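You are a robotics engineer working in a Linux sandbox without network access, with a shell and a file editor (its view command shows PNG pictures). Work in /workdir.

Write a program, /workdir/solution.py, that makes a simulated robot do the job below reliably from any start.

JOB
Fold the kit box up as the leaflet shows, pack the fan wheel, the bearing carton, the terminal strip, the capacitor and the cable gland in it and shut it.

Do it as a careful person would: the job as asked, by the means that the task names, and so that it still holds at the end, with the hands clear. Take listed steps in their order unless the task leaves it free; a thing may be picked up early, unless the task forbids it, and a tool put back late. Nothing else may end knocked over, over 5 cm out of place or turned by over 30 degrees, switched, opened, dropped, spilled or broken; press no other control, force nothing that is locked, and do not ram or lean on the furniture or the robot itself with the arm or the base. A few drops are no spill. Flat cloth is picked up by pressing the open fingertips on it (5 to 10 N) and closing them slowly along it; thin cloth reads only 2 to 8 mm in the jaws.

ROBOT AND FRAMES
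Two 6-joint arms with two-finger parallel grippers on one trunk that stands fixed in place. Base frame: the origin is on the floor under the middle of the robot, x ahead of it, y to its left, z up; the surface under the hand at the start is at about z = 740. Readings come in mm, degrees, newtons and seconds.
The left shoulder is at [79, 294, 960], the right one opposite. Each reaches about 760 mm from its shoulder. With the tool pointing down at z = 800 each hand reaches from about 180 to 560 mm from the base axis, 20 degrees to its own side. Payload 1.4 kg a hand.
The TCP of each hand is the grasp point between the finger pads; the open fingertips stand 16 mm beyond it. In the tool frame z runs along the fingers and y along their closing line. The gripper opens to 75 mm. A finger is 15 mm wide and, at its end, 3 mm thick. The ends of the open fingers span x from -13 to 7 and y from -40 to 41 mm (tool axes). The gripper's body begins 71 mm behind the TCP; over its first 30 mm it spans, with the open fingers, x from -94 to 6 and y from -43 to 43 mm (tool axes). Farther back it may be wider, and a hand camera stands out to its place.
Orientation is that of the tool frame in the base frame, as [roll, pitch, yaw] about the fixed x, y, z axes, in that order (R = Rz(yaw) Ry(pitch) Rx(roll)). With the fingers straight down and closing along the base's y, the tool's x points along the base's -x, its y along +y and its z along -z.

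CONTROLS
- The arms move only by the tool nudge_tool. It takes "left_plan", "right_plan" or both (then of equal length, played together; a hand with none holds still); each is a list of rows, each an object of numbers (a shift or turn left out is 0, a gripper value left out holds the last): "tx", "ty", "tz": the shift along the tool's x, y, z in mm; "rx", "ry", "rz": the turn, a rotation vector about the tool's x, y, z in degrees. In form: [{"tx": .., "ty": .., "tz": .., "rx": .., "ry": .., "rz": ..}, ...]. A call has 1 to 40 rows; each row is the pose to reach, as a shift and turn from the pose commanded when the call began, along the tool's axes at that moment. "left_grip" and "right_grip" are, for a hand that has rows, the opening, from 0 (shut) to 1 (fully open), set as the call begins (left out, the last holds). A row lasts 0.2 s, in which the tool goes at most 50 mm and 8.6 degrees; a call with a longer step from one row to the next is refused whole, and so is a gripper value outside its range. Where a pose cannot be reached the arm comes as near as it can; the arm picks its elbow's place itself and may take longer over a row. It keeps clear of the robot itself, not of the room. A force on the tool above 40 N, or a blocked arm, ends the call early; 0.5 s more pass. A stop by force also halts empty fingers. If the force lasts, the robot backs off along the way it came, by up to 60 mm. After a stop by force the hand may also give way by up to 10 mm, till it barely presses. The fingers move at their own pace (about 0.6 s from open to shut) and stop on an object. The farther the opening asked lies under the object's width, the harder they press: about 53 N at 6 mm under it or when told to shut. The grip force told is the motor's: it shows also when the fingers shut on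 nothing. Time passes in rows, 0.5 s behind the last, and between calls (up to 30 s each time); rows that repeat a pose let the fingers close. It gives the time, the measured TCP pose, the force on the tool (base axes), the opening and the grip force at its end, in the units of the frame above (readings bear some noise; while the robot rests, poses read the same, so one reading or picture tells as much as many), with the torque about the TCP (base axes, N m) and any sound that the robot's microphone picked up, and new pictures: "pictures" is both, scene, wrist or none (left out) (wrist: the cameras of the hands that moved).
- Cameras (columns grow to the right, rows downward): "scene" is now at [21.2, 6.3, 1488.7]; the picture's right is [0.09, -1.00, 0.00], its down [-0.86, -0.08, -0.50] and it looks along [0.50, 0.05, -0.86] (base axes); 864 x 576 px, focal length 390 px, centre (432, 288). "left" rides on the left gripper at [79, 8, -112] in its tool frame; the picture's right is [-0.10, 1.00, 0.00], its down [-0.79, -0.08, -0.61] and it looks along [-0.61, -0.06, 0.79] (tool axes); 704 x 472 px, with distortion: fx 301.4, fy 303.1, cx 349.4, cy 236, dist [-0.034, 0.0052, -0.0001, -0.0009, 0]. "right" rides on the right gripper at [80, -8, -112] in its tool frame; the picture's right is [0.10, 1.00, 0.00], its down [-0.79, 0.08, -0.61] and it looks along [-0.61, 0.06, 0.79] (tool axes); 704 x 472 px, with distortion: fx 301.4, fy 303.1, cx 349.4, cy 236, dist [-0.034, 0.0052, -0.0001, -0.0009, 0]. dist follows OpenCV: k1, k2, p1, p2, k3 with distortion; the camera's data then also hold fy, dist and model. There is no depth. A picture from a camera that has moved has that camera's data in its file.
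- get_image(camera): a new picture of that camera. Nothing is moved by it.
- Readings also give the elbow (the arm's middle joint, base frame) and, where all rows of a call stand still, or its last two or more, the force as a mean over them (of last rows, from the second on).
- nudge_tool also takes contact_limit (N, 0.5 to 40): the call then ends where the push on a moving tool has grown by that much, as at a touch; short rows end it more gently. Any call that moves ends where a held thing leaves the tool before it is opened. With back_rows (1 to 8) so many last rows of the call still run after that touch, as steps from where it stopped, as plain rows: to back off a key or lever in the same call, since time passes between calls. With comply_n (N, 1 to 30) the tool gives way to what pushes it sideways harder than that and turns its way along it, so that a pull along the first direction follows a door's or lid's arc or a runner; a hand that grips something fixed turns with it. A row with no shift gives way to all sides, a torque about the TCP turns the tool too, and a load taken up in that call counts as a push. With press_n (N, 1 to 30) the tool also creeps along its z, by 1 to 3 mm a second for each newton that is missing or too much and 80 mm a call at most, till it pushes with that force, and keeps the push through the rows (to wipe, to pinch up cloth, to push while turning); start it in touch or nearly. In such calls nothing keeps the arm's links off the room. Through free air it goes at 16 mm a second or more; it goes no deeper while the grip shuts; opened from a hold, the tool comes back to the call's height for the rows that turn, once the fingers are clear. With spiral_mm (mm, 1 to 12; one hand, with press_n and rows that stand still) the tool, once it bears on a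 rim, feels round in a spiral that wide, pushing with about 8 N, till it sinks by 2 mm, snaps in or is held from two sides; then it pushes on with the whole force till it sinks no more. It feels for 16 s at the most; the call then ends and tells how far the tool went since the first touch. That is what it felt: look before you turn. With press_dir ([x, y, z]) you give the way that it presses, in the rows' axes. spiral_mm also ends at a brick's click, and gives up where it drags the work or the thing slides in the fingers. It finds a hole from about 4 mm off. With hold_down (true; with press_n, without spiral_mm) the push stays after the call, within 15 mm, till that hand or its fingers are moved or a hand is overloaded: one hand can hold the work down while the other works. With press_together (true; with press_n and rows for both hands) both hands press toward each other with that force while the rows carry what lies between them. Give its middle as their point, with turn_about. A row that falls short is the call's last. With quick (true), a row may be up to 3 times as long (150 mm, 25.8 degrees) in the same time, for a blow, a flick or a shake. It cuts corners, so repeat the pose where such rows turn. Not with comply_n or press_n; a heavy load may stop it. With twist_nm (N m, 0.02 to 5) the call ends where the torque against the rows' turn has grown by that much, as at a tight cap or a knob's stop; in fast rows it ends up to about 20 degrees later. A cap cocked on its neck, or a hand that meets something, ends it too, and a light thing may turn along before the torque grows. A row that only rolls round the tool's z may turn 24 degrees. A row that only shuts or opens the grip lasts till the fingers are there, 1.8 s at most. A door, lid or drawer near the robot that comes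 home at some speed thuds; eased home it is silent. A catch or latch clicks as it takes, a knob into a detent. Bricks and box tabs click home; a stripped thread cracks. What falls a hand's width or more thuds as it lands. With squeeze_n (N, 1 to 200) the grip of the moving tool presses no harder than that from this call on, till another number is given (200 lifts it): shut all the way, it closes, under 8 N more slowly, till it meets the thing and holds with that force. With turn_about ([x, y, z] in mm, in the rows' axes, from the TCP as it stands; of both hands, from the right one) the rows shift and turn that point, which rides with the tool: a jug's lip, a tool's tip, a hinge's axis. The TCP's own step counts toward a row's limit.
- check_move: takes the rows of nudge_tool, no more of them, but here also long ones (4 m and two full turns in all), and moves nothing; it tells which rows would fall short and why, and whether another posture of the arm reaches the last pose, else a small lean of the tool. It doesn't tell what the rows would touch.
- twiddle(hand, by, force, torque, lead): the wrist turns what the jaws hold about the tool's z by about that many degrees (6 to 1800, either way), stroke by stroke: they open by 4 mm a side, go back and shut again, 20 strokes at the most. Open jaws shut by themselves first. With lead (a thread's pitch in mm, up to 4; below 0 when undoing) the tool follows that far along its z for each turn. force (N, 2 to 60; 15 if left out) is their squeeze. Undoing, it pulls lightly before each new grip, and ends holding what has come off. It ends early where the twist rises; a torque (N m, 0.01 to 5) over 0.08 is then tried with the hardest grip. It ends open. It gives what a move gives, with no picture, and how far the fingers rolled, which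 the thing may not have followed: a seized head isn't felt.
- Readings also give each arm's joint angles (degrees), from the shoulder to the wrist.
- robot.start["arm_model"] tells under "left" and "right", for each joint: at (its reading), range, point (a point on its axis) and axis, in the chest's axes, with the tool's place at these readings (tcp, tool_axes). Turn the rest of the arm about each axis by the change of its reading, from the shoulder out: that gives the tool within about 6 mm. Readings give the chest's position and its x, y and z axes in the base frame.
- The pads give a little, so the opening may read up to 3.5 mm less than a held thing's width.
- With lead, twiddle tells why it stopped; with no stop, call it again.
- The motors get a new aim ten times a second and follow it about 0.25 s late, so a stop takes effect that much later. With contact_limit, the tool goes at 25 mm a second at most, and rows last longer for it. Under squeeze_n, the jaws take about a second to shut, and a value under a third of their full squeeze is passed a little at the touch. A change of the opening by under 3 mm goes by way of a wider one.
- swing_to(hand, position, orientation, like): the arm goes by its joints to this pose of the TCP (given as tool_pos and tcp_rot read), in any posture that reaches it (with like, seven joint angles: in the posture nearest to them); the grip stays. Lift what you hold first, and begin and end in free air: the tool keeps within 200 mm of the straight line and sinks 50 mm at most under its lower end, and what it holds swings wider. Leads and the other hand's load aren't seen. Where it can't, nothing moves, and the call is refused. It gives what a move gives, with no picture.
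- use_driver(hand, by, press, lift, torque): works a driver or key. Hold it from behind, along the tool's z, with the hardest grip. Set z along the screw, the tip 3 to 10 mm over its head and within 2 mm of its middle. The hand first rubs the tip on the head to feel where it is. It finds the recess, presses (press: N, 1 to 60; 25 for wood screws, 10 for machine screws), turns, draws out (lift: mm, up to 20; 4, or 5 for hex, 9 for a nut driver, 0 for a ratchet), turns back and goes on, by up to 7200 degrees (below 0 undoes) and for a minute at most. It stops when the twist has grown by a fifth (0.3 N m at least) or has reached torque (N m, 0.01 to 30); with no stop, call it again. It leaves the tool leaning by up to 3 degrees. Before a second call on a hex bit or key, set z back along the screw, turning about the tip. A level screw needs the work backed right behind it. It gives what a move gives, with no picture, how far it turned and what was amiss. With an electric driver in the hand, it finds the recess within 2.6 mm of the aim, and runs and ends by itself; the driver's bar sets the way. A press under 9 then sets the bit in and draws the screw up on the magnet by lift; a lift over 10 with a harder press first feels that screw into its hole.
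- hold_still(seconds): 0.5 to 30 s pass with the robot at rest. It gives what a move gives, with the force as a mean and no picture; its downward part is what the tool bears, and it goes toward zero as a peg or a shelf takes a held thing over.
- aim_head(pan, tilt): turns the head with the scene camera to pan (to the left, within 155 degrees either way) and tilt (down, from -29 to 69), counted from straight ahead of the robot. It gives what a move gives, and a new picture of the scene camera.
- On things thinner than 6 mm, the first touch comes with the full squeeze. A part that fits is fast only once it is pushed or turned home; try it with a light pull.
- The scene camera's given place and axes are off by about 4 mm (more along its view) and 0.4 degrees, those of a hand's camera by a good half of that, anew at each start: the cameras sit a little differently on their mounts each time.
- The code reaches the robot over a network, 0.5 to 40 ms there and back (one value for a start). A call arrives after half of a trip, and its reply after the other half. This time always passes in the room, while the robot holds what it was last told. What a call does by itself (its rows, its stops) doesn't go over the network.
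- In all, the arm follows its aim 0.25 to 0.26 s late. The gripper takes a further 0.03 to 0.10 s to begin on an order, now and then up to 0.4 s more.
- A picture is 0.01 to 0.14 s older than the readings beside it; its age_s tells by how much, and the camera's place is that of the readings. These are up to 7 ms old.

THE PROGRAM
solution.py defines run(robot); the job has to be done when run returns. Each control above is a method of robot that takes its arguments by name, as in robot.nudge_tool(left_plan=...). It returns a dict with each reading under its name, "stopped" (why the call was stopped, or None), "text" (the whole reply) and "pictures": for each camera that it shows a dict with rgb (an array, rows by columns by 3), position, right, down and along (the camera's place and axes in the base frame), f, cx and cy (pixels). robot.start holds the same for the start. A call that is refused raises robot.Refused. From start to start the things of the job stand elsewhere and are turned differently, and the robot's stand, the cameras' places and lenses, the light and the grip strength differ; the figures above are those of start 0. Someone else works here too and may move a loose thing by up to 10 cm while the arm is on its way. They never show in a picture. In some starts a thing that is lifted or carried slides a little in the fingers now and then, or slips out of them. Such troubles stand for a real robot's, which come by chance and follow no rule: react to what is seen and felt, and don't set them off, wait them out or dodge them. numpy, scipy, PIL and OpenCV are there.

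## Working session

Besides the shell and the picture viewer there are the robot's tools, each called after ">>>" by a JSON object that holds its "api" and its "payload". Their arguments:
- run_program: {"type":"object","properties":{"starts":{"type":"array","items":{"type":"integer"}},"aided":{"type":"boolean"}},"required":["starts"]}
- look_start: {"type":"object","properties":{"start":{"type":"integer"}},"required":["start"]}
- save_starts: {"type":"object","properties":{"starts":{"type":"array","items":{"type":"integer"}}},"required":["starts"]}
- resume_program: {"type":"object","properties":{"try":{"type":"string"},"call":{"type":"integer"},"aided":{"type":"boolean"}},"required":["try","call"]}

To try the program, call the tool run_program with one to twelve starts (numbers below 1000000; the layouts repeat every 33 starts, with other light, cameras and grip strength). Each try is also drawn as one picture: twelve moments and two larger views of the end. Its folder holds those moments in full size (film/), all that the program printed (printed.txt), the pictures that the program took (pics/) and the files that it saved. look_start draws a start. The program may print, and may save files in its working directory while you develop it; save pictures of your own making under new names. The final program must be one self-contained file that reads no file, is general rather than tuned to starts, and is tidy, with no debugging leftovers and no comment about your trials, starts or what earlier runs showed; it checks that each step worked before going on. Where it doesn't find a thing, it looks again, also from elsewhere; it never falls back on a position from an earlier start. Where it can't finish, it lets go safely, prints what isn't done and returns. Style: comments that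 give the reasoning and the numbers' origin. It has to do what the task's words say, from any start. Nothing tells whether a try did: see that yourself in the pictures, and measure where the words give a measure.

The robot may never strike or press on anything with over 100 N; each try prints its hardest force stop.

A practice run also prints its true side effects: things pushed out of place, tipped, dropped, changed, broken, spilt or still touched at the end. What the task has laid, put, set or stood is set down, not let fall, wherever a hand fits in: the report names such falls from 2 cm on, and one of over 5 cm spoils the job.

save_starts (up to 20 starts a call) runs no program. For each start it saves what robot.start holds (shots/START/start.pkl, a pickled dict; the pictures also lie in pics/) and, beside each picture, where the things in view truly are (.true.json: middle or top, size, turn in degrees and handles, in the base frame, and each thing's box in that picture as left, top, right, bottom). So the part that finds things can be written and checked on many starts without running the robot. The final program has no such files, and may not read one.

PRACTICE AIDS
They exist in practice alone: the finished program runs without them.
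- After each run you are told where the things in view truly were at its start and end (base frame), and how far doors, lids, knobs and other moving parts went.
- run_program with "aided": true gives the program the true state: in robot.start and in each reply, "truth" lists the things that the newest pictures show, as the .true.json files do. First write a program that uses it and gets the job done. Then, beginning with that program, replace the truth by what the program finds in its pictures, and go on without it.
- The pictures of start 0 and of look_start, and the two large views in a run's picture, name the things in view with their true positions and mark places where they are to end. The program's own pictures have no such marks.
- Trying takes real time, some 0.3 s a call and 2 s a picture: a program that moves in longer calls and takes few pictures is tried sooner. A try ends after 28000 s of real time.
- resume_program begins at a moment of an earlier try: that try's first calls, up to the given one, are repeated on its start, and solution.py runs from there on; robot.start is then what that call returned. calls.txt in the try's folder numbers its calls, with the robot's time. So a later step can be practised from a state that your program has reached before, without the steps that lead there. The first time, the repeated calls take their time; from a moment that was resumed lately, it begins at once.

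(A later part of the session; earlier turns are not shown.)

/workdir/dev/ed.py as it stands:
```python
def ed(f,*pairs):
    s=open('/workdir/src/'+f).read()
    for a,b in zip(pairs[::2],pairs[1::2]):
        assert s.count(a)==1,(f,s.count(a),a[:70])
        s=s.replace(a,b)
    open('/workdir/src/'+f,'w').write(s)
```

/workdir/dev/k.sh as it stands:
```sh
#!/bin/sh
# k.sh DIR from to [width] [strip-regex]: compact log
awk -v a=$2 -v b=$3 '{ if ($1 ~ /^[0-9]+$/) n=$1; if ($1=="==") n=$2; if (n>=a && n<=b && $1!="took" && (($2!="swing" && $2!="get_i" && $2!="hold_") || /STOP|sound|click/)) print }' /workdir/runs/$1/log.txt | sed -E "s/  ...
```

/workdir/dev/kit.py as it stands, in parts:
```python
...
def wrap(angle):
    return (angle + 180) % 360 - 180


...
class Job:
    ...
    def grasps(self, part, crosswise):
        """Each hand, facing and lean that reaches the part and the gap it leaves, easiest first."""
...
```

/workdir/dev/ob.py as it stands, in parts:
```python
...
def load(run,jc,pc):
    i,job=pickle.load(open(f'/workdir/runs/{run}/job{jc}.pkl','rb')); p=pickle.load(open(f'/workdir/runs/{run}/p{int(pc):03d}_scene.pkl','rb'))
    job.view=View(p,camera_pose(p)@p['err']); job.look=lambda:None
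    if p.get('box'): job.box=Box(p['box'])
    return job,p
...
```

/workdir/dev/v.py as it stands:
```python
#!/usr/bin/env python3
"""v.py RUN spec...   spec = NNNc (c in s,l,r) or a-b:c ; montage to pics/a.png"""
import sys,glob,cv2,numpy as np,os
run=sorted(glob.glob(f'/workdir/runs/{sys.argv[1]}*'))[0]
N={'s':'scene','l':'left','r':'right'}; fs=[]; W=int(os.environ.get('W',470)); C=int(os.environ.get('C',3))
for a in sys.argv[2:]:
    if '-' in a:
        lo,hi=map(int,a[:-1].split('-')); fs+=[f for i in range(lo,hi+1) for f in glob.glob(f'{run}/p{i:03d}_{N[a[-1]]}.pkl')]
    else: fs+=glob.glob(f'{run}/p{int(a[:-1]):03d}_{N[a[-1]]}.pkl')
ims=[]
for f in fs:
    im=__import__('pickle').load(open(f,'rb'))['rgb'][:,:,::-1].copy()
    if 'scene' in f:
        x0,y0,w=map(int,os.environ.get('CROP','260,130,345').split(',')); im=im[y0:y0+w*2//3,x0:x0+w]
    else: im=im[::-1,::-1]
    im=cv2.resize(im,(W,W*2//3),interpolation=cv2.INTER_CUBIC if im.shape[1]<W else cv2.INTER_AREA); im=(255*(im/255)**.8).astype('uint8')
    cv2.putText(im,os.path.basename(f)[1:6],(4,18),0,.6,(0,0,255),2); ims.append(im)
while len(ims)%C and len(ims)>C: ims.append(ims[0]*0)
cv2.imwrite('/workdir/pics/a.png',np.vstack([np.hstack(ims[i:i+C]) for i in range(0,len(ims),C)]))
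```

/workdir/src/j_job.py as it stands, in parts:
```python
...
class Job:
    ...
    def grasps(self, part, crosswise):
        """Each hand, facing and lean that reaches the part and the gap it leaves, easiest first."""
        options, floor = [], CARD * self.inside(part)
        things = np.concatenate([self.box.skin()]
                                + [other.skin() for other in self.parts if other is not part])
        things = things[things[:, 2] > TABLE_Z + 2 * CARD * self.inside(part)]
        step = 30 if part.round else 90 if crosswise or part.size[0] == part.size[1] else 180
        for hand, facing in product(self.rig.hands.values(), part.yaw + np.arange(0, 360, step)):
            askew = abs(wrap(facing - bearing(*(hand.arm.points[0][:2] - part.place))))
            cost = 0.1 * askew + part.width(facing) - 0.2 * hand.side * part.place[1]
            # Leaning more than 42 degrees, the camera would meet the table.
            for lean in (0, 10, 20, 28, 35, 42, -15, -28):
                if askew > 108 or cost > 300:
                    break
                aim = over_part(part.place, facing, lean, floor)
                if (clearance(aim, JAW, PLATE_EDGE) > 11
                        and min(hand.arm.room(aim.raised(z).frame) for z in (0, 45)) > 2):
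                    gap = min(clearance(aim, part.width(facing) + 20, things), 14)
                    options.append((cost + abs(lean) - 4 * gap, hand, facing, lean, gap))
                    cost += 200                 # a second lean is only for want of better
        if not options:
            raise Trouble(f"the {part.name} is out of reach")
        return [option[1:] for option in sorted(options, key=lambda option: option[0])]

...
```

View /workdir/pics/a.png

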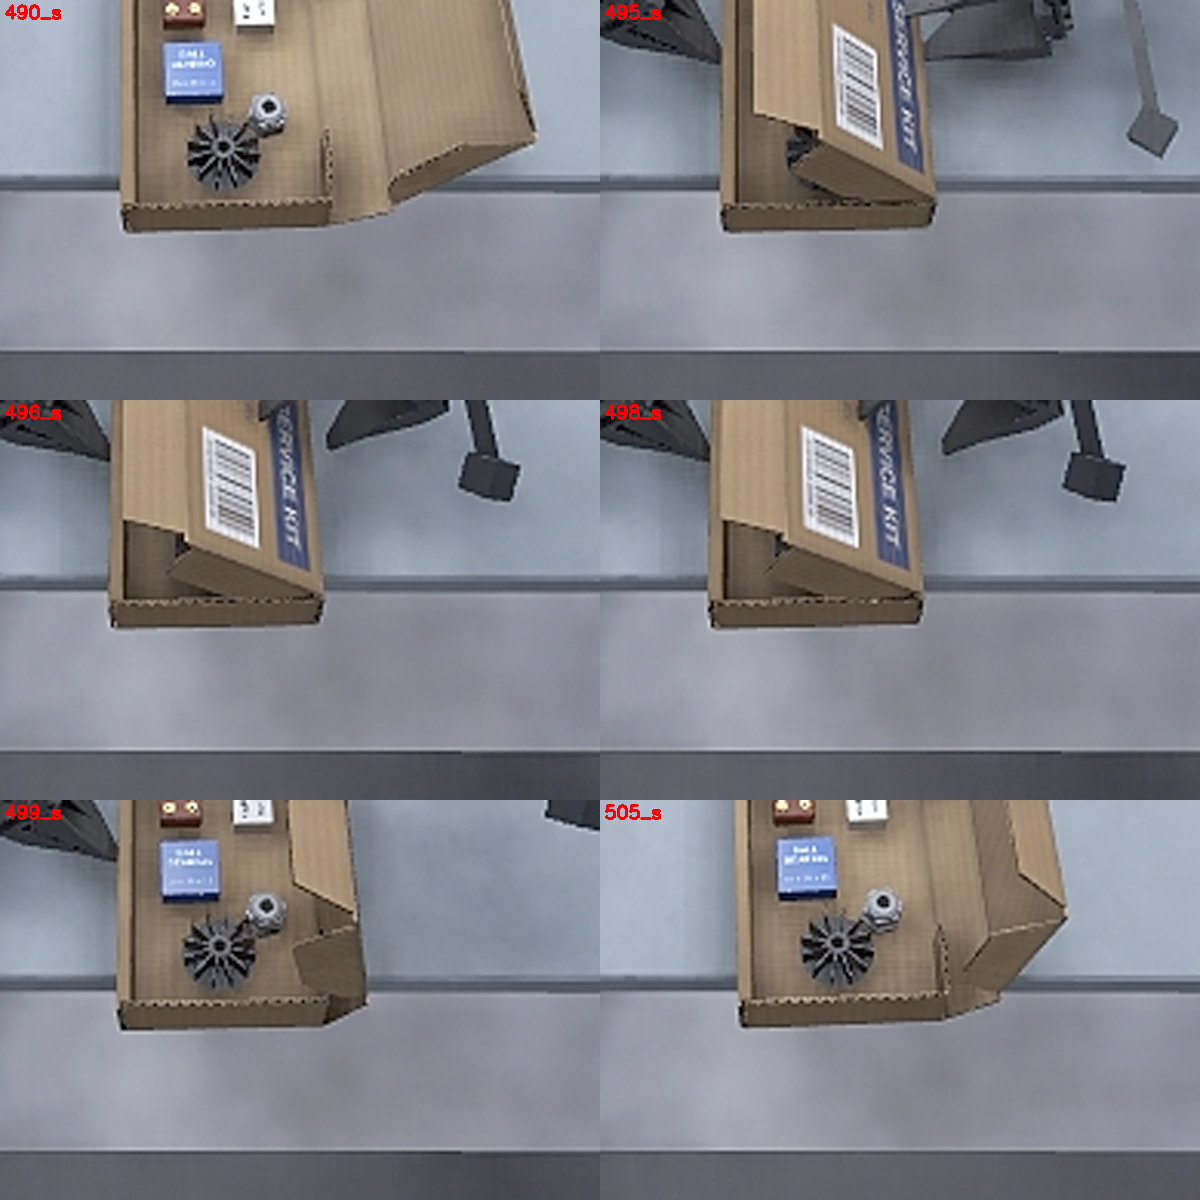

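```bash
cd /workdir; ls runs/104_start55 | head -8; python - <<'E'
import pickle,glob,re
for d in sorted(glob.glob('/workdir/runs/10[24]_start*')):
    L=open(d+'/log.txt').read()
    m=re.search(r'== (\d+) shut the lid',L); 
    if not m: continue
    n=int(m[1]); o={}
    for f in sorted(glob.glob(d+'/p*_scene.pkl')):
        k=int(f[-13:-10])
        if k>n: break
        p=pickle.load(open(f,'rb'))
        for t in p['truth'] or []:
            if 'now' in t and re.search('(t side|wing)$',t['name']):
                o.setdefault(t['name'][8:],[]).append((k,t['now']))
    print(d[-11:],'down?' ,L.count('lower_lid')//2,{k:v[-1] for k,v in sorted(o.items())})
E
```

```text
calls.txt
film
film.png
job0.pkl
job102.pkl
job126.pkl
job187.pkl
job30.pkl
/102_start0 down? 3 {'left lid wing': (459, 85.8), 'left side': (443, 88.7), 'right lid wing': (459, 85.9), 'right side': (443, 89.5)}
/102_start1 down? 3 {'left lid wing': (432, 86.0), 'left side': (416, 89.9), 'right lid wing': (432, 86.5), 'right side': (416, 89.8)}
102_start11 down? 3 {'left lid wing': (436, 86.0), 'left side': (419, 88.8), 'right lid wing': (436, 86.7), 'right side': (419, 89.7)}
102_start12 down? 3 {'left lid wing': (418, 85.2), 'left side': (401, 88.6), 'right lid wing': (418, 86.6), 'right side': (401, 89.5)}
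102_start14 down? 3 {'left lid wing': (428, 86.3), 'left side': (412, 89.1), 'right lid wing': (428, 86.5), 'right side': (412, 89.3)}
/102_start2 down? 3 {'left lid wing': (406, 86.1), 'left side': (390, 89.2), 'right lid wing': (406, 86.7), 'right side': (390, 89.5)}
102_start23 down? 3 {'left lid wing': (490, 87.0), 'left side': (470, 88.8), 'right lid wing': (490, 86.3), 'right side': (470, 89.6)}
/102_start4 down? 3 {'left lid wing': (438, 84.8), 'left side': (421, 89.8), 'right lid wing': (438, 86.2), 'right side': (421, 89.7)}
/102_start5 down? 3 {'left lid wing': (460, 85.9), 'left side': (444, 89.1), 'right lid wing': (460, 86.5), 'right side': (444, 89.4)}
/102_start7 down? 3 {'left lid wing': (445, 86.4), 'left side': (428, 88.8), 'right lid wing': (445, 86.1), 'right side': (428, 89.4)}
/102_start9 down? 3 {'left lid wing': (442, 85.8), 'left side': (425, 88.9), 'right lid wing': (442, 86.4), 'right side': (425, 89.6)}
104_start52 down? 2 {'left lid wing': (425, 85.5), 'left side': (409, 88.7), 'right lid wing': (425, 86.5), 'right side': (409, 89.7)}
104_start53 down? 2 {'left lid wing': (457, 85.6), 'left side': (441, 88.7), 'right lid wing': (457, 86.1), 'right side': (441, 89.4)}
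104_start54 down? 2 {'left lid wing': (425, 85.9), 'left side': (409, 88.7), 'right lid wing': (425, 86.1), 'right side': (409, 89.6)}
104_start56 down? 10 {'left lid wing': (489, 86.3), 'left side': (469, 88.6), 'right lid wing': (489, 85.9), 'right side': (469, 91.7)}
104_start57 down? 2 {'left lid wing': (426, 85.3), 'left side': (409, 89.5), 'right lid wing': (426, 86.6), 'right side': (409, 89.4)}
104_start58 down? 2 {'left lid wing': (420, 85.6), 'left side': (404, 88.7), 'right lid wing': (420, 86.8), 'right side': (404, 89.6)}
104_start59 down? 2 {'left lid wing': (460, 85.6), 'left side': (444, 88.7), 'right lid wing': (460, 85.7), 'right side': (444, 89.4)}
104_start60 down? 2 {'left lid wing': (430, 86.1), 'left side': (414, 89.4), 'right lid wing': (430, 87.2), 'right side': (414, 89.4)}
104_start61 down? 2 {'left lid wing': (429, 85.7), 'left side': (413, 89.8), 'right lid wing': (429, 86.4), 'right side': (413, 89.4)}
104_start62 down? 2 {'left lid wing': (450, 85.6), 'left side': (433, 89.4), 'right lid wing': (450, 86.2), 'right side': (433, 89.6)}
104_start63 down? 2 {'left lid wing': (438, 85.7), 'left side': (422, 88.7), 'right lid wing': (438, 86.3), 'right side': (422, 89.4)}
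```

```bash
cd /workdir; python - <<'E'
import pickle,glob,re
d='/workdir/runs/104_start56'
L=open(d+'/log.txt').read()
steps=[(int(a),b) for a,b in re.findall(r'== (\d+) (.*)',L)]
for f in sorted(glob.glob(d+'/p*_scene.pkl')):
    k=int(f[-13:-10])
    if k>500: break
    p=pickle.load(open(f,'rb'))
    print(k,[b for a,b in steps if a<k][-1][:22],{t['name'][8:]:t['now'] for t in p['truth'] or [] if 'now' in t and re.search('(t side|wing)$',t['name'])})
E
```

```text
3 find the blank {'right side': 0.0, 'right lid wing': 0.0}
4 find the blank {'right side': 0.0, 'right lid wing': 0.0}
30 calibrate the left arm {'right side': 0.0, 'right lid wing': 0.0}
56 calibrate the right ar {'right side': 0.0, 'right lid wing': 0.0}
68 make room {'right side': 0.0, 'right lid wing': 0.0}
80 make room {'right side': 0.0, 'right lid wing': 0.0}
92 make room {'right side': 0.0, 'right lid wing': 0.0}
104 make room {'right side': 0.0, 'right lid wing': 0.0}
115 lay the blank straight {'right side': -0.0, 'left side': -0.0}
139 fold up the left side {'right side': 0.1, 'left side': 85.7}
163 fold up the right side {'left side': 85.7, 'right side': 87.2}
181 fold in the left ears {'left side': 82.0, 'right side': 87.2}
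199 fold in the right ears {'right side': 81.4, 'left side': 82.0}
206 straighten the right s {'left side': 82.0, 'right side': 85.1}
217 turn the front wall to {'right lid wing': 0.3, 'left lid wing': 0.4}
227 turn the front wall to {'right lid wing': 0.3, 'left lid wing': 0.4}
245 bend the front wall {'right lid wing': 0.3, 'left lid wing': 0.4}
266 roll the front wall ov {'right lid wing': 0.3, 'left lid wing': 0.4}
284 bend the back wall {'right lid wing': 0.3, 'left lid wing': 0.4}
292 turn the box back {'left side': 88.8, 'right side': 89.6}
299 turn the box back {'left side': 88.8, 'right side': 89.6}
318 raise the back wall an {'left lid wing': 0.4, 'left side': 88.7, 'right lid wing': 12.0, 'right side': 89.5}
337 fold in the left wing {'left side': 88.7, 'left lid wing': 86.4, 'right side': 89.5, 'right lid wing': 12.0}
356 fold in the right wing {'left side': 88.7, 'left lid wing': 86.4, 'right side': 89.5, 'right lid wing': 85.9}
374 fold the flap {'left side': 88.6, 'left lid wing': 86.4, 'right side': 89.4, 'right lid wing': 85.9}
386 pack the fan wheel {'left side': 88.6, 'left lid wing': 86.4, 'right side': 89.4, 'right lid wing': 85.9}
397 pack the bearing carto {'left side': 88.6, 'left lid wing': 86.4, 'right side': 89.4, 'right lid wing': 85.9}
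409 pack the bearing carto {'left side': 88.6, 'left lid wing': 86.4, 'right side': 89.4, 'right lid wing': 85.9}
424 pack the terminal stri {'left side': 88.6, 'left lid wing': 86.4, 'right side': 89.4, 'right lid wing': 85.9}
436 pack the capacitor {'left side': 88.6, 'left lid wing': 86.4, 'right side': 89.4, 'right lid wing': 85.9}
447 pack the cable gland {'left side': 88.6, 'left lid wing': 86.4, 'right side': 89.4, 'right lid wing': 85.9}
457 pack the cable gland {'left side': 88.6, 'left lid wing': 86.4, 'right side': 91.7}
469 pack the cable gland {'left side': 88.6, 'left lid wing': 86.3, 'right side': 91.7}
482 turn the lid to the ri {'right lid wing': 85.9, 'left lid wing': 86.3}
489 turn the lid to the ri {'right lid wing': 85.9, 'left lid wing': 86.3}
```

```bash
cd /workdir; sh dev/k.sh 104_start56 436 470 230 | head -40; CROP=330,290,240 W=480 C=3 python dev/v.py 104_start56 447s 457s 469s
```

```text
  OBS (363,10,-0) fw=90 wt=80 iw=99 bw=27 l=37 f=58 lw=88 rw=88 ag0.89  ERR x-3 y-2 h-0
== 436 pack the cable gland
438 check
439 take:1936 |r aim[405 -340 790] got[407.3 -338.1 792.4] F[0 0 0] jaw54.8
440 take:1938 |r aim[405 -340 745] got[406.9 -338.2 747.2] F[0 -1 -1] jaw54.8
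441 take:1939 |r aim[405 -340 745] got[406 -338.4 745.5] F[0 0 0] jaw25.3
442 set_down:1949 |r aim[401 2 805] got[396.6 -28.9 804.7] F[-1 -1 0] jaw0.0 STOP stopped in row 26 (right hand): the held thing left the tool; the commanded pose is now the measured one
444 let_go:1786 |r aim[397 -29 805] got[395.9 -29.2 804.9] F[0 1 0] jaw28.0
445 let_go:1791 |r aim[397 -29 905] got[397.2 -30.1 901.4] F[-2 -3 0] jaw28.0
  OBS (363,10,-0) fw=90 wt=80 iw=99 bw=27 l=37 f=58 lw=88 rw=88 ag0.88  ERR x-3 y-2 h-0
449 check
450 take:1936 |r aim[396 -122 790] got[397.1 -119.7 792.3] F[-1 1 0] jaw37.1
451 take:1938 |r aim[396 -122 745] got[397.4 -116.6 783.8] rot[2 0 0] F[3 5 -19] jaw36.6
452 take:1939 |r aim[396 -122 745] got[413.5 -107 783.3] rot[5 -3 0] F[1 2 -15] jaw0.0
454 let_go:1786 |r aim[414 -107 783] got[413.6 -106.6 785.3] F[0 0 0] jaw28.2
455 let_go:1791 |r aim[411 -111 883] got[409.3 -110.4 880 ] F[1 1 1] jaw28.2
  OBS (365,13,1) fw=90 wt=80 iw=99 bw=26 l=39 f=55 lw=88 rw=88 ag0.85  ERR x-3 y-1 h-0
459 check
460 take:1936 |r aim[396 -122 790] got[396.9 -120.5 792.8] F[0 0 0] jaw39.8
461 take:1938 |r aim[396 -122 745] got[396.8 -119.9 748 ] F[0 -1 -1] jaw39.8
462 take:1939 |r aim[396 -122 745] got[397.1 -121 746.4] F[-1 0 0] jaw25.5
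463 set_down:1949 |r aim[399 5 805] got[400.4 4.1 807.6] F[1 2 0] jaw25.5
464 set_down:1950 |r aim[399 5 758] got[400.8 5.8 761.7] F[0 0 0] jaw25.5
465 set_down:1951 |r aim[399 5 747] got[400.3 5.2 749.5] F[2 2 -4] jaw25.5
466 set_down:1956 |r aim[400 5 749] got[400.3 4.7 749.3] F[-1 0 0] jaw34.2
467 set_down:1957 |r aim[400 5 889] got[400 4.8 883.8] F[1 1 1] jaw34.2
  OBS (365,13,1) fw=90 wt=80 iw=99 bw=26 l=39 f=55 lw=89 rw=88 ag0.85  ERR x-3 y-2 h-0
== 469 check the packing
```

View /workdir/pics/a.png

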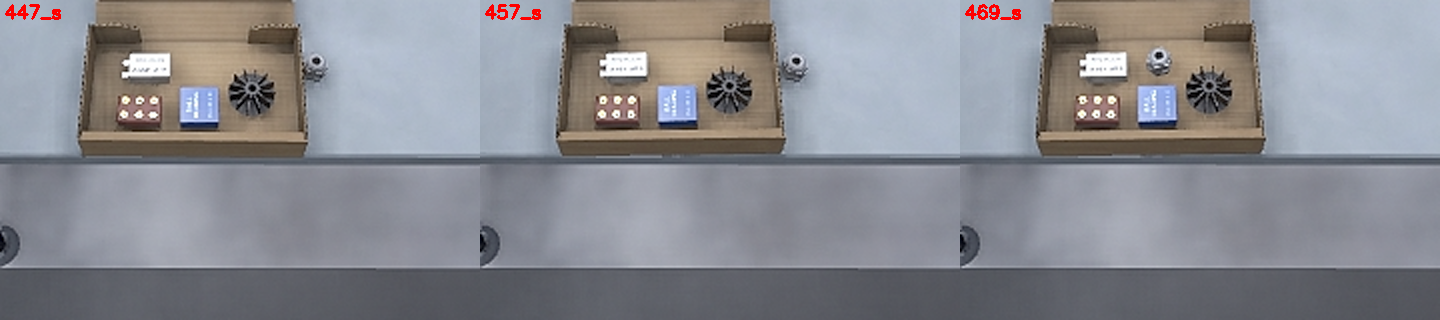

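```bash
cd /workdir; cat > /tmp/g.py <<'E'
import sys,pickle; sys.path.insert(0,'dev')
import numpy as np, kit
from kit import *
i,job=pickle.load(open('runs/104_start56/job436.pkl','rb'))
print(job.box['x'],job.box['y'])
for part,places in ((job.parts[4],[(396,-122),(396,-116),(330,-122),(396,140),(420,-130)]),(job.parts[0],[(396,-132),(360,155)]),(job.parts[1],[(396,-126),(360,150)]),(job.parts[2],[(396,-126),(360,150)])):
  for place in places:
    part.place=np.array(place,float)
    print(part.name,place,round(part.yaw),[(h.name[0],round(wrap(f)),l,round(g,1)) for h,f,l,g in job.grasps(part,False)[:7]])
E
OMP_NUM_THREADS=1 python /tmp/g.py | cut -c1-260; cat src/f_parts.py | sed -n 70,184p
```

```text
362.87639569695045 10.274094833313361
cable gland (396, -122) 0 [('r', 120, 0, np.float64(-4.1)), ('r', -90, 0, np.float64(-5.3)), ('r', -120, 0, np.float64(-6.9)), ('r', -60, 0, np.float64(-6.3)), ('r', 150, 0, np.float64(-7.7)), ('l', -180, 20, np.float64(3.2)), ('r', -150, 0, np.float64(-16.9))
cable gland (396, -116) 0 [('r', -120, 0, np.float64(-4.8)), ('r', 150, 0, np.float64(-5.6)), ('r', -90, 0, np.float64(-6.0)), ('r', -60, 0, np.float64(-5.7)), ('r', 120, 0, np.float64(-7.1)), ('l', -180, 20, np.float64(6.3)), ('l', 150, 20, np.float64(-0.7))]
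cable gland (330, -122) 0 [('r', -180, 0, np.float64(2.9)), ('r', -150, 0, np.float64(-1.3)), ('r', 120, 0, np.float64(-3.3)), ('r', -90, 0, np.float64(-5.0)), ('r', -120, 0, np.float64(-6.8)), ('r', -60, 0, np.float64(-5.9)), ('l', 90, 10, np.float64(6.7))]
cable gland (396, 140) 0 [('l', -120, 0, np.float64(-5.7)), ('l', 120, 0, np.float64(-7.0)), ('l', 60, 0, np.float64(-6.3)), ('l', -150, 0, np.float64(-7.4)), ('l', 90, 0, np.float64(-7.2)), ('r', -180, 28, np.float64(5.4)), ('l', 150, 0, np.float64(-17.9))]
cable gland (420, -130) 0 [('r', 120, 0, np.float64(6.9)), ('r', 150, 0, np.float64(1.8)), ('r', -60, 0, np.float64(1.9)), ('r', -90, 0, np.float64(-0.5)), ('r', -150, 0, np.float64(-11.0)), ('r', -180, 0, np.float64(-11.7)), ('l', 120, 20, np.float64(5.5))]
fan wheel (396, -132) 0 [('r', 120, 0, np.float64(-0.3)), ('r', -90, 0, np.float64(-2.5)), ('r', -120, 0, np.float64(-6.8)), ('r', -60, 0, np.float64(-6.8)), ('r', 150, 0, np.float64(-7.9)), ('r', -150, 0, np.float64(-10.0)), ('r', -180, 0, np.float64(-9.7))]
fan wheel (360, 155) 0 [('l', 90, 0, np.float64(7.2)), ('l', -180, 0, np.float64(2.0)), ('l', -120, 0, np.float64(1.5)), ('l', 150, 0, np.float64(-3.9)), ('l', 120, 0, np.float64(-7.2)), ('l', 60, 0, np.float64(-6.2)), ('l', -150, 0, np.float64(-7.6))]
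bearing carton (396, -126) 4 [('r', -86, 0, np.float64(-3.5)), ('l', -176, 20, np.float64(4.9)), ('r', -176, 0, np.float64(-17.9)), ('l', 94, 20, np.float64(-3.5)), ('r', -176, 10, np.float64(-2.2)), ('r', -86, 10, np.float64(-3.5)), ('l', -176, 28, np.float64
bearing carton (360, 150) 4 [('l', -176, 0, np.float64(0.1)), ('l', 94, 0, np.float64(-0.8)), ('r', -86, 20, np.float64(4.3)), ('r', -176, 20, np.float64(0.1)), ('l', 94, 10, np.float64(3.6)), ('l', -176, 10, np.float64(0.1)), ('r', -176, 28, np.float64(0.1))]
terminal strip (396, -126) 78 [('r', -102, 0, np.float64(-7.5)), ('l', 78, 20, np.float64(-2.5)), ('r', -102, 10, np.float64(-2.5)), ('l', 78, 28, np.float64(-7.0))]
terminal strip (360, 150) 78 [('l', -102, 0, np.float64(-1.0)), ('l', 78, 0, np.float64(-4.0)), ('r', -102, 20, np.float64(-1.0)), ('l', 78, 10, np.float64(-1.0)), ('l', -102, 10, np.float64(-1.0)), ('r', -102, 28, np.float64(-3.9))]

    def __init__(self, name, size, is_round, berth):
        self.name, self.size, self.round = name, np.array(size, float), is_round
        self.berth = berth                  # u and v in the box, where it lies along v
        self.place, self.yaw = None, 0.0

    @property
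    def radius(self):
        return self.size[0] / 2 if self.round else np.hypot(*self.size[:2]) / 2

    def corners(self, place, yaw, heights):
        angles = np.arange(0, 360, 30) if self.round else np.arange(45, 360, 90)
        flat = np.c_[cos(angles), sin(angles)] * self.size[:2] * (0.5 if self.round else 0.5 ** 0.5)
        return apply(on_table(*place[:2], yaw), [[*p, z] for p in flat for z in heights])

    def width(self, facing):
        """Its width between the fingers of a hand with the camera towards `facing`."""
        return self.size[0 if abs(sin(facing - self.yaw)) > 0.7 else 1]

    def skin(self):
        """Points round its top edge."""
        corners = self.corners(self.place, self.yaw, self.size[2:])
        return np.concatenate(np.linspace(corners, np.roll(corners, 1, 0), 7))

    def cells(self, colour):
        """The cells of a map with this part's colour; the bounds lie midway to the next thing's."""
        red, green, blue = np.moveaxis(colour, 2, 0)
        light = colour.mean(2)
        if self.name == "bearing carton":
            return blue - red > 0.25
        if self.name == "terminal strip":
            redness = red - green - 0.8 * (green - blue)        # 0 on the table and on card
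            return (redness > 0.08) & (red - green > 0.2) & (blurred(light, 4) > -0.9)
        if self.name == "fan wheel":
            return (light < -0.7) & (abs(red - blue) < 0.3)
        printed = grown(grown(blue - red > 0.25, 6), -6)        # the carton's white letters
        return (light - surroundings(light) > 0.15) & (red - blue < 0.3) & (light > -0.1) & ~printed

    def find(self, view, region):
        """Looks for the part within a mask of the map and notes where it is; False if not seen."""
        searches = [self.blobs]
        if self.name == "cable gland":
            searches = [self.bores] + [self.lumps] * (self.place is not None)

        def worth(find):
            """Nobody moves a part by over 100 mm, so a find far off must be a very good one."""
            far = self.place is not None and np.linalg.norm(find[1] - self.place) > 150
            return find[0] - 0.15 * far

        for search in searches:
            finds = [find for find in search(view, region) if worth(find) > 0.55]
            if finds:
                _, place, yaw = max(finds, key=worth)
                self.place, self.yaw = place, yaw
                return True
        return False

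    def blobs(self, view, region):
        """Patches of the part's colour, with how well each has the part's outline."""
        # Only the capacitor's top stands out.  Of the others the whole outline does, and seen
        # from any side the middle of that is the middle of the part.
        heights = np.array([0.9 if self.name == "capacitor" else 0, 1]) * self.size[2]
        colour = np.nan_to_num(view.mapped(view.colour, heights.mean()), nan=-3)
        mask = grown(grown(grown(self.cells(colour), 4), -6), 2)
        count, labels, boxes, middles = cv2.connectedComponentsWithStats(mask.astype("uint8"))
        for i in range(1, count):
            row, column = np.round(middles[i, ::-1]).astype(int)
            window = np.s_[max(row - 32, 0):row + 33, max(column - 32, 0):column + 33]
            blob, area = labels[window] == i, boxes[i, 4] * MAP_CELL ** 2 / self.size[:2].prod()
            if not (region[row, column] and 0.35 < area < 2.5 and blob.shape == (65, 65)):
                continue
            place = MAP_ORIGIN + MAP_CELL * middles[i, ::-1]
            fine = cv2.resize(blob.astype("float32"), None, fx=4, fy=4) > 0.5
            yaws, fits = np.arange(0, 1 if self.round else 180, 2.0), []
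            for yaw in yaws:
                outline = view.shadow(self.corners(place, yaw, heights), heights.mean())
                shape = paint([4 * (outline - [row - 32, column - 32]) + 1.5], fine.shape) > 0
                fits.append((shape & fine).sum() / (shape | fine).sum())
            # A part has table or card all round it.
            ring = colour[window][grown(blob, 7) & ~grown(blob, 4)]
            warm = ring[:, 0] - ring[:, 2]
            clear = ((warm > 0.3) | ((ring.mean(1) > -0.7) & (warm > -0.27))).mean()
            yield max(fits) * min(clear / 0.85, 1), place, yaws[np.argmax(fits)]

    def bores(self, view, region):
        """The gland is as grey as the table, but its bore is a dark spot in a light grey ring."""
        colour = np.nan_to_num(view.mapped(view.colour, self.size[2]), nan=-3)
        light, warm = blurred(colour.mean(2), 1.5), colour[..., 0] - colour[..., 2]
        rim = circle_round(light, 7.2).min(0)       # lines and corners have no light all round
        depth = (rim - light) * region * (abs(blurred(warm, 4)) < 0.2) * (rim > -0.75)
        for value, window, place in peaks(depth, 0.1):
            if greyish(colour[window]):
                yield 0.18 + value, place, 0.0      # a bore is over 0.45 deep, a spot under 0.3

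    def lumps(self, view, region):
        """Fallen on its side, the gland shows only as a grey lump near where it was last."""
        colour = np.nan_to_num(view.mapped(view.colour), nan=-3)
        odd = colour - surroundings(colour)
        odd = blurred(abs(odd.mean(2)) + 2 * abs(odd[..., 0] - odd[..., 2]), 4)
        lump = circle_round(odd, 5).min(0) - np.sort(circle_round(odd, 27), 0)[-2]
        grey = blurred(abs(colour[..., 0] - colour[..., 2]), 3) < 0.27
        for value, window, place in peaks(lump * region * grey, 0.1):
            if greyish(colour[window]):
                yield 0.5 + min(value, 0.3) - np.linalg.norm(place - self.place) / 900, place, 0.0


def kit_parts():
    """In the order of packing.  The berths leave room for the fingers, the wings and the flap."""
    return [Part("fan wheel", (50, 50, 16), True, (2, -64)),
            Part("bearing carton", (40, 40, 17), False, (-14, -6)),
            Part("terminal strip", (45, 29, 14), False, (-19, 52)),
            Part("capacitor", (47, 28, 18), False, (29, 48)),
            Part("cable gland", (27, 27, 23), True, (35, -8))]
```

```bash
cd /workdir; cp -r src src_104; python - <<'E'
import sys; sys.path.insert(0,'dev')
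from ed import ed
ed('j_job.py','''                    options.append((cost + abs(lean) - 4 * gap, hand, facing, lean, gap))
                    cost += 200                 # a second lean is only for want of better
''','''                    tight = 4 * gap + 15 * min(gap - 2, 0)
                    options.append((cost + abs(lean) - tight, hand, facing, lean, gap))
                    cost += 200 * (gap > 2)     # one more lean is only for want of better
''')
E
sh dev/mk.sh; sed -i 's/round(g,1)/round(float(g),1)/' /tmp/g.py; time OMP_NUM_THREADS=1 python /tmp/g.py | cut -c1-230
```

```text
362.87639569695045 10.274094833313361
cable gland (396, -122) 0 [('r', -180, 20, 3.2), ('r', -90, 20, 3.4), ('r', 120, -28, 1.6), ('r', 120, -15, 0.7), ('l', -180, 20, 3.2), ('r', -90, 10, -1.1), ('r', -180, 10, -2.5)]
cable gland (396, -116) 0 [('r', -180, 20, 6.3), ('l', -180, 20, 6.3), ('r', -120, -15, 0.1), ('r', -90, 28, 0.7), ('r', 150, 35, 0.7), ('r', -90, 35, 0.6), ('r', 150, 28, 0.2)]
cable gland (330, -122) 0 [('r', -180, 0, 2.9), ('r', -90, 20, 4.0), ('r', -150, -15, 0.7), ('l', 90, 10, 6.7), ('r', 120, -15, 0.8), ('l', -180, 0, 2.9), ('r', 120, -28, 0.9)]
cable gland (396, 140) 0 [('l', -180, 20, 5.4), ('l', 90, 28, 4.5), ('l', 90, 20, 1.8), ('l', -120, -15, -0.7), ('r', -180, 28, 5.4), ('l', -120, -28, -0.5), ('l', -180, 10, -2.3)]
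cable gland (420, -130) 0 [('r', 120, 0, 6.9), ('r', 150, 0, 1.8), ('r', -90, 20, 6.3), ('r', -60, 0, 1.9), ('r', -60, 20, 4.5), ('r', -90, 10, 1.8), ('r', -60, 10, 1.7)]
fan wheel (396, -132) 0 [('r', -180, 20, 4.7), ('r', 120, 0, -0.3), ('r', 120, -15, -0.3), ('l', -180, 20, 4.7), ('r', 120, -28, -0.3), ('r', 120, 10, -1.4), ('r', -90, 0, -2.5)]
fan wheel (360, 155) 0 [('l', 90, 0, 7.2), ('l', -180, 0, 2.0), ('l', -120, -15, 6.2), ('l', -120, 0, 1.5), ('l', 120, 42, 2.3), ('r', -90, 20, 11.8), ('l', 120, 35, 1.4)]
bearing carton (396, -126) 4 [('r', -176, 20, 4.9), ('l', -176, 20, 4.9), ('r', -176, 10, -2.2), ('r', -86, 0, -3.5), ('r', -86, 10, -3.5), ('r', -86, 20, -3.5), ('r', -86, 28, -3.5)]
bearing carton (360, 150) 4 [('l', 94, 10, 3.6), ('l', -176, 0, 0.1), ('l', -176, 10, 0.1), ('l', 94, 0, -0.8), ('l', -176, 20, 0.1), ('l', -176, 28, 0.1), ('r', -86, 20, 4.3)]
terminal strip (396, -126) 78 [('r', -102, 20, -0.5), ('r', -102, 10, -2.5), ('r', -102, 28, -1.6), ('r', -102, 35, -2.7), ('r', -102, 42, -3.3), ('l', 78, 20, -2.5), ('r', -102, 0, -7.5)]
terminal strip (360, 150) 78 [('l', -102, 0, -1.0), ('l', 78, 10, -1.0), ('l', -102, 10, -1.0), ('l', -102, -15, -1.0), ('l', 78, 20, -1.0), ('l', -102, 20, -1.0), ('l', 78, 28, -1.0)]
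real	0m12.631s
user	0m12.022s
sys	0m0.245s
```

```bash
cd /workdir; cat dev/full.py; ls shots | tr '\n' ' '; ls runs | grep -E "^10[0-4]" | tr '\n' ' '
```

```text
"""whole-job dry run (no physics): catches Python errors and unreachable aims.  full.py RUN START"""
import sys,glob,traceback,time; sys.path.insert(0,'/workdir/dev')
from dry import *
import dry
from harness import mend
kit.agreement=lambda *a:1; kit.print=lambda *a: None; Hand.feasible=lambda s,a:a
PH=kit.press_lid; kit.press_lid=lambda *a:(PH(*a),True)[1]; kit.print_shows=lambda *a:True
Job.fitted=lambda s,b,sc:b
SW=Hand.swing; TJ=Hand.turn_joints; det=[]
def tj(s,a):
    fr=sys._getframe(1); L=fr.f_locals
    if 'ways' in L and len(L['ways'])>1: det.append('%s[%s %s %.0f>%.0f/%.0f]'%(fr.f_back.f_code.co_name,s.name[0],[round(x) for x in (L['first'].frame[2,3]-L['start'].frame[2,3],L['last'].frame[2,3]-L['aim'].frame[2,3])],L['ways'][0][0],max(w[0] for w in L['ways']),L['wanted']))
    TJ(s,a)
Hand.turn_joints=tj
BP=np.array([[x,y,z] for x in (-94,-60,-30,6) for y in (-43,0,43) for z in (-87,-130,-175,-220)]+[[x,y,z] for x in (50,100) for y in(-28,28) for z in(-108,-155)])
MV=Rig.move; hh=[]
def mv(s,paths,**k):
    MV(s,paths,**k); A,B=(Aim(h.arm.forward(h.posture)[0]) for h in s.hands.values())
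    hh.append(min(clearance(A,0,apply(B.frame,BP)),clearance(B,0,apply(A.frame,BP))))
Rig.move=mv
def go(runno,start):
    f=sorted(glob.glob(f'/workdir/runs/{runno}_start{start}/job*.pkl'),key=lambda p:int(p.split('job')[-1][:-4]))
    first,job=pickle.load(open(f[3],'rb')); mend(job); d=f[3].rsplit('/',1)[0]; job.locked=False; job.rig.clicks=0
    p=pickle.load(open(sorted(glob.glob(d+'/p0[0-5]*_scene.pkl'))[-1],'rb')); job.view=View(p,camera_pose(p)@p['err']); rig=job.rig
    job.table.wide|=(paint([np.argwhere(job.table.top)])>0)&(MAP_X<480)
    rig.left.arm.limits[2,0]=rig.right.arm.limits[2,0]=20; rig.call=lambda *a,**k: rec.append(None); view=job.view; rig.look=lambda g:(rig.park(),view)[1]
    L=job.locate; cur=[None]
    job.locate=lambda part: L(part) if part.place is None else None
    T=job.take; S=job.set_down
    def take(part,cw): _,facing,*_=job.grasps(part,cw)[0]; JW[0]=part.width(facing); cur[0]=facing; return T(part,cw)
    def sd(part,hand,way,aim,*a): S(part,hand,way,aim,*a); part.yaw+=bearing(*aim.frame[:2,0])-cur[0]
    job.take=take; job.set_down=sd
    Across.outer_finger=property(lambda s:42 if abs(s.point[1])>100 else 0)
    out=[str([round(job.stand(*SIDES_AT)[k]) for k in POSE])]
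    for name,step,*args in job.steps()[first:]:
        rec.clear(); det.clear(); hh.clear(); JW[0]=9 if 'shut' not in name else 60; e=''
        try: step(*args)
        except Trouble as t: e=str(t)
        except Exception: print(name,traceback.format_exc()[-600:]); sys.exit()
        R=[r for r in rec if r]
        if R:
            w=min(R); x=min(r[5] for r in R)
            if e or w[0]<2 or x<165 or det or min(hh)<HH: out.append('  %s: %.0f%s%d@%s%d x%.0f hh%.0f %s %s'%(name,*w[:5],x,min(hh),e,' '.join(det)))
        elif e: out.append(name+' '+e)
    print(start,'\n'.join(out))
import os; HH=float(os.environ.get('HH',0))
for s in sys.argv[2:]: go(sys.argv[1],s)
0 1 10 11 12 13 14 15 16 17 18 19 2 20 21 22 23 24 25 26 27 28 29 3 30 31 32 4 5 6 7 8 9 100_start32 101_start32 102_start0 102_start1 102_start11 102_start12 102_start14 102_start2 102_start22 102_start23 102_start4 102_start5 102_start7 102_start9 103_start36 103_start39 103_start41 103_start43 103_start46 103_start48 103_start49 103_start50 103_start51 103_start52 103_start55 103_start56 104_start52 104_start53 104_start54 104_start55 104_start56 104_start57 104_start58 104_start59 104_start60 104_start61 104_start62 104_start63 
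```

```bash
cd /workdir; grep -E "^==|OBS|STOP" runs/104_start55/log.txt | cut -c1-200 | tail -32; sh dev/k.sh 104_start55 126 260 250 | grep -E "slide_box|OBS" | head -60
```

```text
== 0 find the blank
  OBS (363,-148,-10)  ag0.98  ERR x+6 y+2 h-0
== 4 calibrate the left arm
  OBS (363,-148,-10)  ag0.98  ERR x+6 y+2 h-0
== 30 calibrate the right arm
  OBS (363,-148,-10)  ag0.98  ERR x+6 y+2 h-0
== 56 make room
  OBS (363,-148,-10)  ag0.98  ERR x+6 y+2 h-0
== 68 lay the blank straight
  OBS (323,-61,-2)  ag0.98  ERR x+6 y+3 h-0
== 78 fold up the left side
  OBS (323,-61,-2) ls=88 lfe=-12 lbe=-16 ag0.91  ERR x+6 y+3 h-0
== 102 fold up the right side
  OBS (323,-61,-2) ls=88 lfe=-12 lbe=-16 rs=86 rfe=-7 rbe=-8 ag0.90  ERR x+5 y+3 h-0
== 126 fold in the left ears
  OBS (300,-30,-13) ls=88 lfe=-11 lbe=-14 rs=85 rfe=-7 rbe=-9 ag0.92  ERR x+5 y+3 h+0
  OBS (301,-17,-16) ls=89 lfe=-11 lbe=-15 rs=85 rfe=-7 rbe=-9 ag0.92  ERR x+6 y+3 h+0
  OBS (305,-13,-17) ls=89 lfe=-11 lbe=-15 rs=84 rfe=-7 rbe=-9 ag0.91  ERR x+6 y+3 h+0
  OBS (306,-14,-16) ls=84 lbe=92 rs=85 rfe=-6 rbe=-9 ag0.93  ERR x+6 y+3 h-0 lfe-4
  OBS (306,-12,-16) ls=84 lfe=82 lbe=92 rs=84 rfe=-7 rbe=-9 ag0.93  ERR x+5 y+4 h-0
== 187 fold in the right ears
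  OBS (319,-25,-4) ls=83 lfe=81 lbe=92 rs=85 rfe=-8 rbe=-9 ag0.95  ERR x+5 y+3 h+0
  OBS (304,-39,9) ls=83 lfe=80 lbe=93 rs=85 rfe=-7 rbe=-8 ag0.95  ERR x+5 y+3 h-0
  OBS (302,-46,13) ls=82 lfe=80 lbe=93 rs=86 rfe=-7 rbe=-9 ag0.96  ERR x+6 y+3 h-0
  OBS (301,-48,14) ls=82 lfe=79 lbe=92 rs=86 rfe=-7 rbe=-11 ag0.95  ERR x+5 y+3 h+1 rbe-4
  OBS (302,-49,14) ls=82 lfe=80 lbe=93 rs=86 rfe=-7 rbe=-11 ag0.95  ERR x+6 y+3 h+0 rbe-4
  OBS (323,-61,-2)-12-16-7-8 ag0.90  ERR x+5 y+3 h-0
128 slide_box:1254 |l aim[-45 15 12] got[-42.5 13.7 15 ] F[-1 1 0] jaw0.2
130 slide_box:1254 |r aim[165 -45 12] got[165.2 -41.7 15.1] F[0 0 -1] jaw0.1
131 slide_box:1255 |l aim[-45 15 3] got[-45.9 18.5 4 ] F[-1 0 -10] jaw0.2 |r aim[165 -45 3] got[158.6 -44.4 0.3] F[2 -1 -9] jaw0.1
132 slide_box:1256 |l aim[-51 92 3] got[-50.9 92.4 3.4] F[4 5 -11] jaw0.2 |r aim[120 -43 3] got[110.7 -38.2 0 ] rot[1 2 1] F[-5 1 -9] jaw0.1
133 slide_box:1262 |l aim[-51 92 85] got[-52.1 91.9 83.8] F[0 0 0] jaw0.2 |r aim[111 -38 85] got[110.7 -41.3 81.6] F[1 0 0] jaw0.1
  OBS (300,-30,-13)-11-14-7-9 ag0.92  ERR x+5 y+3 h+0
138 slide_box:1254 |l aim[-39 15 12] got[-36.5 14.9 13.6] F[0 0 -1] jaw0.2
140 slide_box:1254 |r aim[165 -45 12] got[165.8 -41.9 14.7] F[0 0 -1] jaw0.1
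141 slide_box:1255 |l aim[-39 15 3] got[-41.1 19.3 4 ] F[0 1 -11] jaw0.2 |r aim[165 -45 3] got[158.4 -45.4 0.8] F[0 -1 -11] jaw0.1
142 slide_box:1256 |l aim[-33 53 3] got[-33.8 57.9 3.3] F[1 4 -10] jaw0.2 |r aim[157 -42 3] got[151.1 -36.1 1.7] F[-1 5 -9] jaw0.1
143 slide_box:1262 |l aim[-34 58 85] got[-35.7 57.2 82.5] F[0 -1 0] jaw0.2 |r aim[151 -36 85] got[150.6 -37.9 82.9] F[0 0 0] jaw0.1
  OBS (301,-17,-16)-11-15-7-9 ag0.92  ERR x+6 y+3 h+0
148 slide_box:1254 |l aim[-40 15 12] got[-39.2 14.6 13.2] F[1 0 -1] jaw0.2
150 slide_box:1254 |r aim[165 -45 12] got[165.5 -42.3 16.6] F[0 0 -1] jaw0.1
151 slide_box:1255 |l aim[-40 15 3] got[-42.9 19.2 4 ] F[2 0 -12] jaw0.2 |r aim[165 -45 3] got[158.3 -46.7 1 ] rot[0 2 0] F[0 1 -9] jaw0.1
152 slide_box:1256 |l aim[-34 38 3] got[-32.2 40.3 3.6] F[1 4 -8] jaw0.2 |r aim[163 -47 3] got[168.7 -47.6 2.3] F[1 0 -5] jaw0.1
153 slide_box:1262 |l aim[-32 40 85] got[-34.9 38.9 82 ] F[0 0 0] jaw0.2 |r aim[169 -48 85] got[165.9 -48.7 81.5] F[0 0 1] jaw0.1
  OBS (305,-13,-17)-11-15 rs=84-7-9 ag0.91  ERR x+6 y+3 h+0
  OBS (306,-14,-16) ls=84-6-9 ag0.93  ERR x+6 y+3 h-0 lfe-4
  OBS (306,-12,-16) ls=84 rs=84-7-9 ag0.93  ERR x+5 y+4 h-0
189 slide_box:1254 |l aim[-40 15 12] got[-38.4 14 14.3] F[-1 0 -1] jaw0.2
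191 slide_box:1254 |r aim[165 -45 12] got[164.8 -41.9 14.7] F[0 1 0] jaw0.1
192 slide_box:1255 |l aim[-40 15 3] got[-42.8 18.3 3.9] F[0 -1 -11] jaw0.2 |r aim[165 -45 3] got[158.4 -46.1 0.8] F[1 -1 -10] jaw0.1
193 slide_box:1256 |l aim[-15 -69 3] got[-14.7 -53.5 4.6] rot[3 0 1] F[2 -7 -12] jaw0.2 |r aim[175 27 3] got[168.6 24.7 2.2] F[-3 3 -7] jaw0.1
194 slide_box:1260 |l aim[-15 -69 3] got[-10.2 -94.7 6.7] rot[-5 -2 -2] F[0 -1 -5] jaw0.2 |r aim[175 27 3] got[168.7 26.8 2.1] F[0 4 -8] jaw0.1
195 slide_box:1262 |l aim[-10 -95 85] got[-10.6 -94.1 81.1] F[-1 0 0] jaw0.2 |r aim[169 27 85] got[169.7 23.1 81.8] F[0 -1 0] jaw0.1
  OBS (319,-25,-4) ls=83-8-9 ag0.95  ERR x+5 y+3 h+0
200 slide_box:1254 |r aim[-40 -15 12] got[-37 -13.2 15.4] F[-1 -1 -1] jaw0.1
202 slide_box:1254 |l aim[165 45 12] got[163.8 42.1 15.9] F[-1 0 0] jaw0.2
203 slide_box:1255 |l aim[165 45 3] got[158.4 45.4 1 ] F[1 0 -10] jaw0.2 |r aim[-40 -15 3] got[-43.6 -19.1 3.5] F[-1 0 -12] jaw0.1
204 slide_box:1256 |l aim[120 74 3] got[112.8 73.2 0.6] F[-3 3 -10] jaw0.2 |r aim[-30 -78 3] got[-35 -79.8 2.9] F[1 -5 -8] jaw0.1
205 slide_box:1262 |l aim[113 73 85] got[111.1 74.7 81.3] F[0 0 1] jaw0.2 |r aim[-35 -80 85] got[-37 -81 83.1] F[-1 0 1] jaw0.1
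  OBS (304,-39,9) ls=83-7-8 ag0.95  ERR x+5 y+3 h-0
210 slide_box:1254 |r aim[-43 -15 12] got[-41.1 -14 14 ] F[1 0 0] jaw0.1
212 slide_box:1254 |l aim[165 45 12] got[163.2 41.8 13.8] F[0 0 -1] jaw0.2
213 slide_box:1255 |l aim[165 45 3] got[159.2 46.2 1.1] F[3 0 -10] jaw0.2 |r aim[-43 -15 3] got[-47.1 -18.7 3.5] F[0 0 -10] jaw0.1
214 slide_box:1256 |l aim[153 53 3] got[145.5 50.9 0.8] F[-4 4 -10] jaw0.2 |r aim[-32 -58 3] got[-42 -57.5 3 ] rot[0 2 0] F[1 -5 -10] jaw0.1
215 slide_box:1262 |l aim[145 51 85] got[145.9 53.2 80.7] F[0 1 0] jaw0.2 |r aim[-42 -58 85] got[-43.4 -58.1 82.6] F[0 0 2] jaw0.1
  OBS (302,-46,13) ls=82-7-9 ag0.96  ERR x+6 y+3 h-0
220 slide_box:1254 |r aim[-41 -15 12] got[-37.1 -14.5 13.4] F[0 0 -1] jaw0.1
222 slide_box:1254 |l aim[165 45 12] got[165 42.2 14.7] F[1 0 0] jaw0.2
223 slide_box:1255 |l aim[165 45 3] got[159.6 45.7 1.1] F[2 0 -9] jaw0.2 |r aim[-41 -15 3] got[-44.6 -17.4 3.3] F[1 1 -13] jaw0.1
224 slide_box:1256 |l aim[162 48 3] got[155 47.6 0.6] F[-4 2 -11] jaw0.2 |r aim[-30 -48 3] got[-37.8 -44.7 3.2] rot[1 2 0] F[1 -5 -10] jaw0.1
225 slide_box:1262 |l aim[155 48 85] got[154.4 50.9 81.5] F[0 -1 0] jaw0.2 |r aim[-38 -45 85] got[-39.2 -44.7 84 ] F[0 0 0] jaw0.1
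  OBS (301,-48,14) ls=82-7-11 ag0.95  ERR x+5 y+3 h+1 rbe-4
230 slide_box:1254 |r aim[-41 -15 12] got[-39.7 -15 13.3] F[0 1 0] jaw0.1
232 slide_box:1254 |l aim[165 45 12] got[162.2 39.4 14 ] F[1 1 -1] jaw0.2
233 slide_box:1255 |l aim[165 45 3] got[158.6 45 1.1] F[0 0 -10] jaw0.2 |r aim[-41 -15 3] got[-46.9 -18.5 3.4] F[1 1 -13] jaw0.1
234 slide_box:1256 |l aim[163 47 3] got[153.6 46.4 0.7] F[-4 3 -10] jaw0.2 |r aim[-30 -46 3] got[-39.3 -43.4 3.2] rot[1 2 0] F[2 -6 -9] jaw0.1
235 slide_box:1262 |l aim[154 46 85] got[154.1 48.9 81.5] F[0 -1 0] jaw0.2 |r aim[-39 -43 85] got[-41.6 -43.8 82.6] F[0 -1 1] jaw0.1
  OBS (302,-49,14) ls=82-7-11 ag0.95  ERR x+6 y+3 h+0 rbe-4
```

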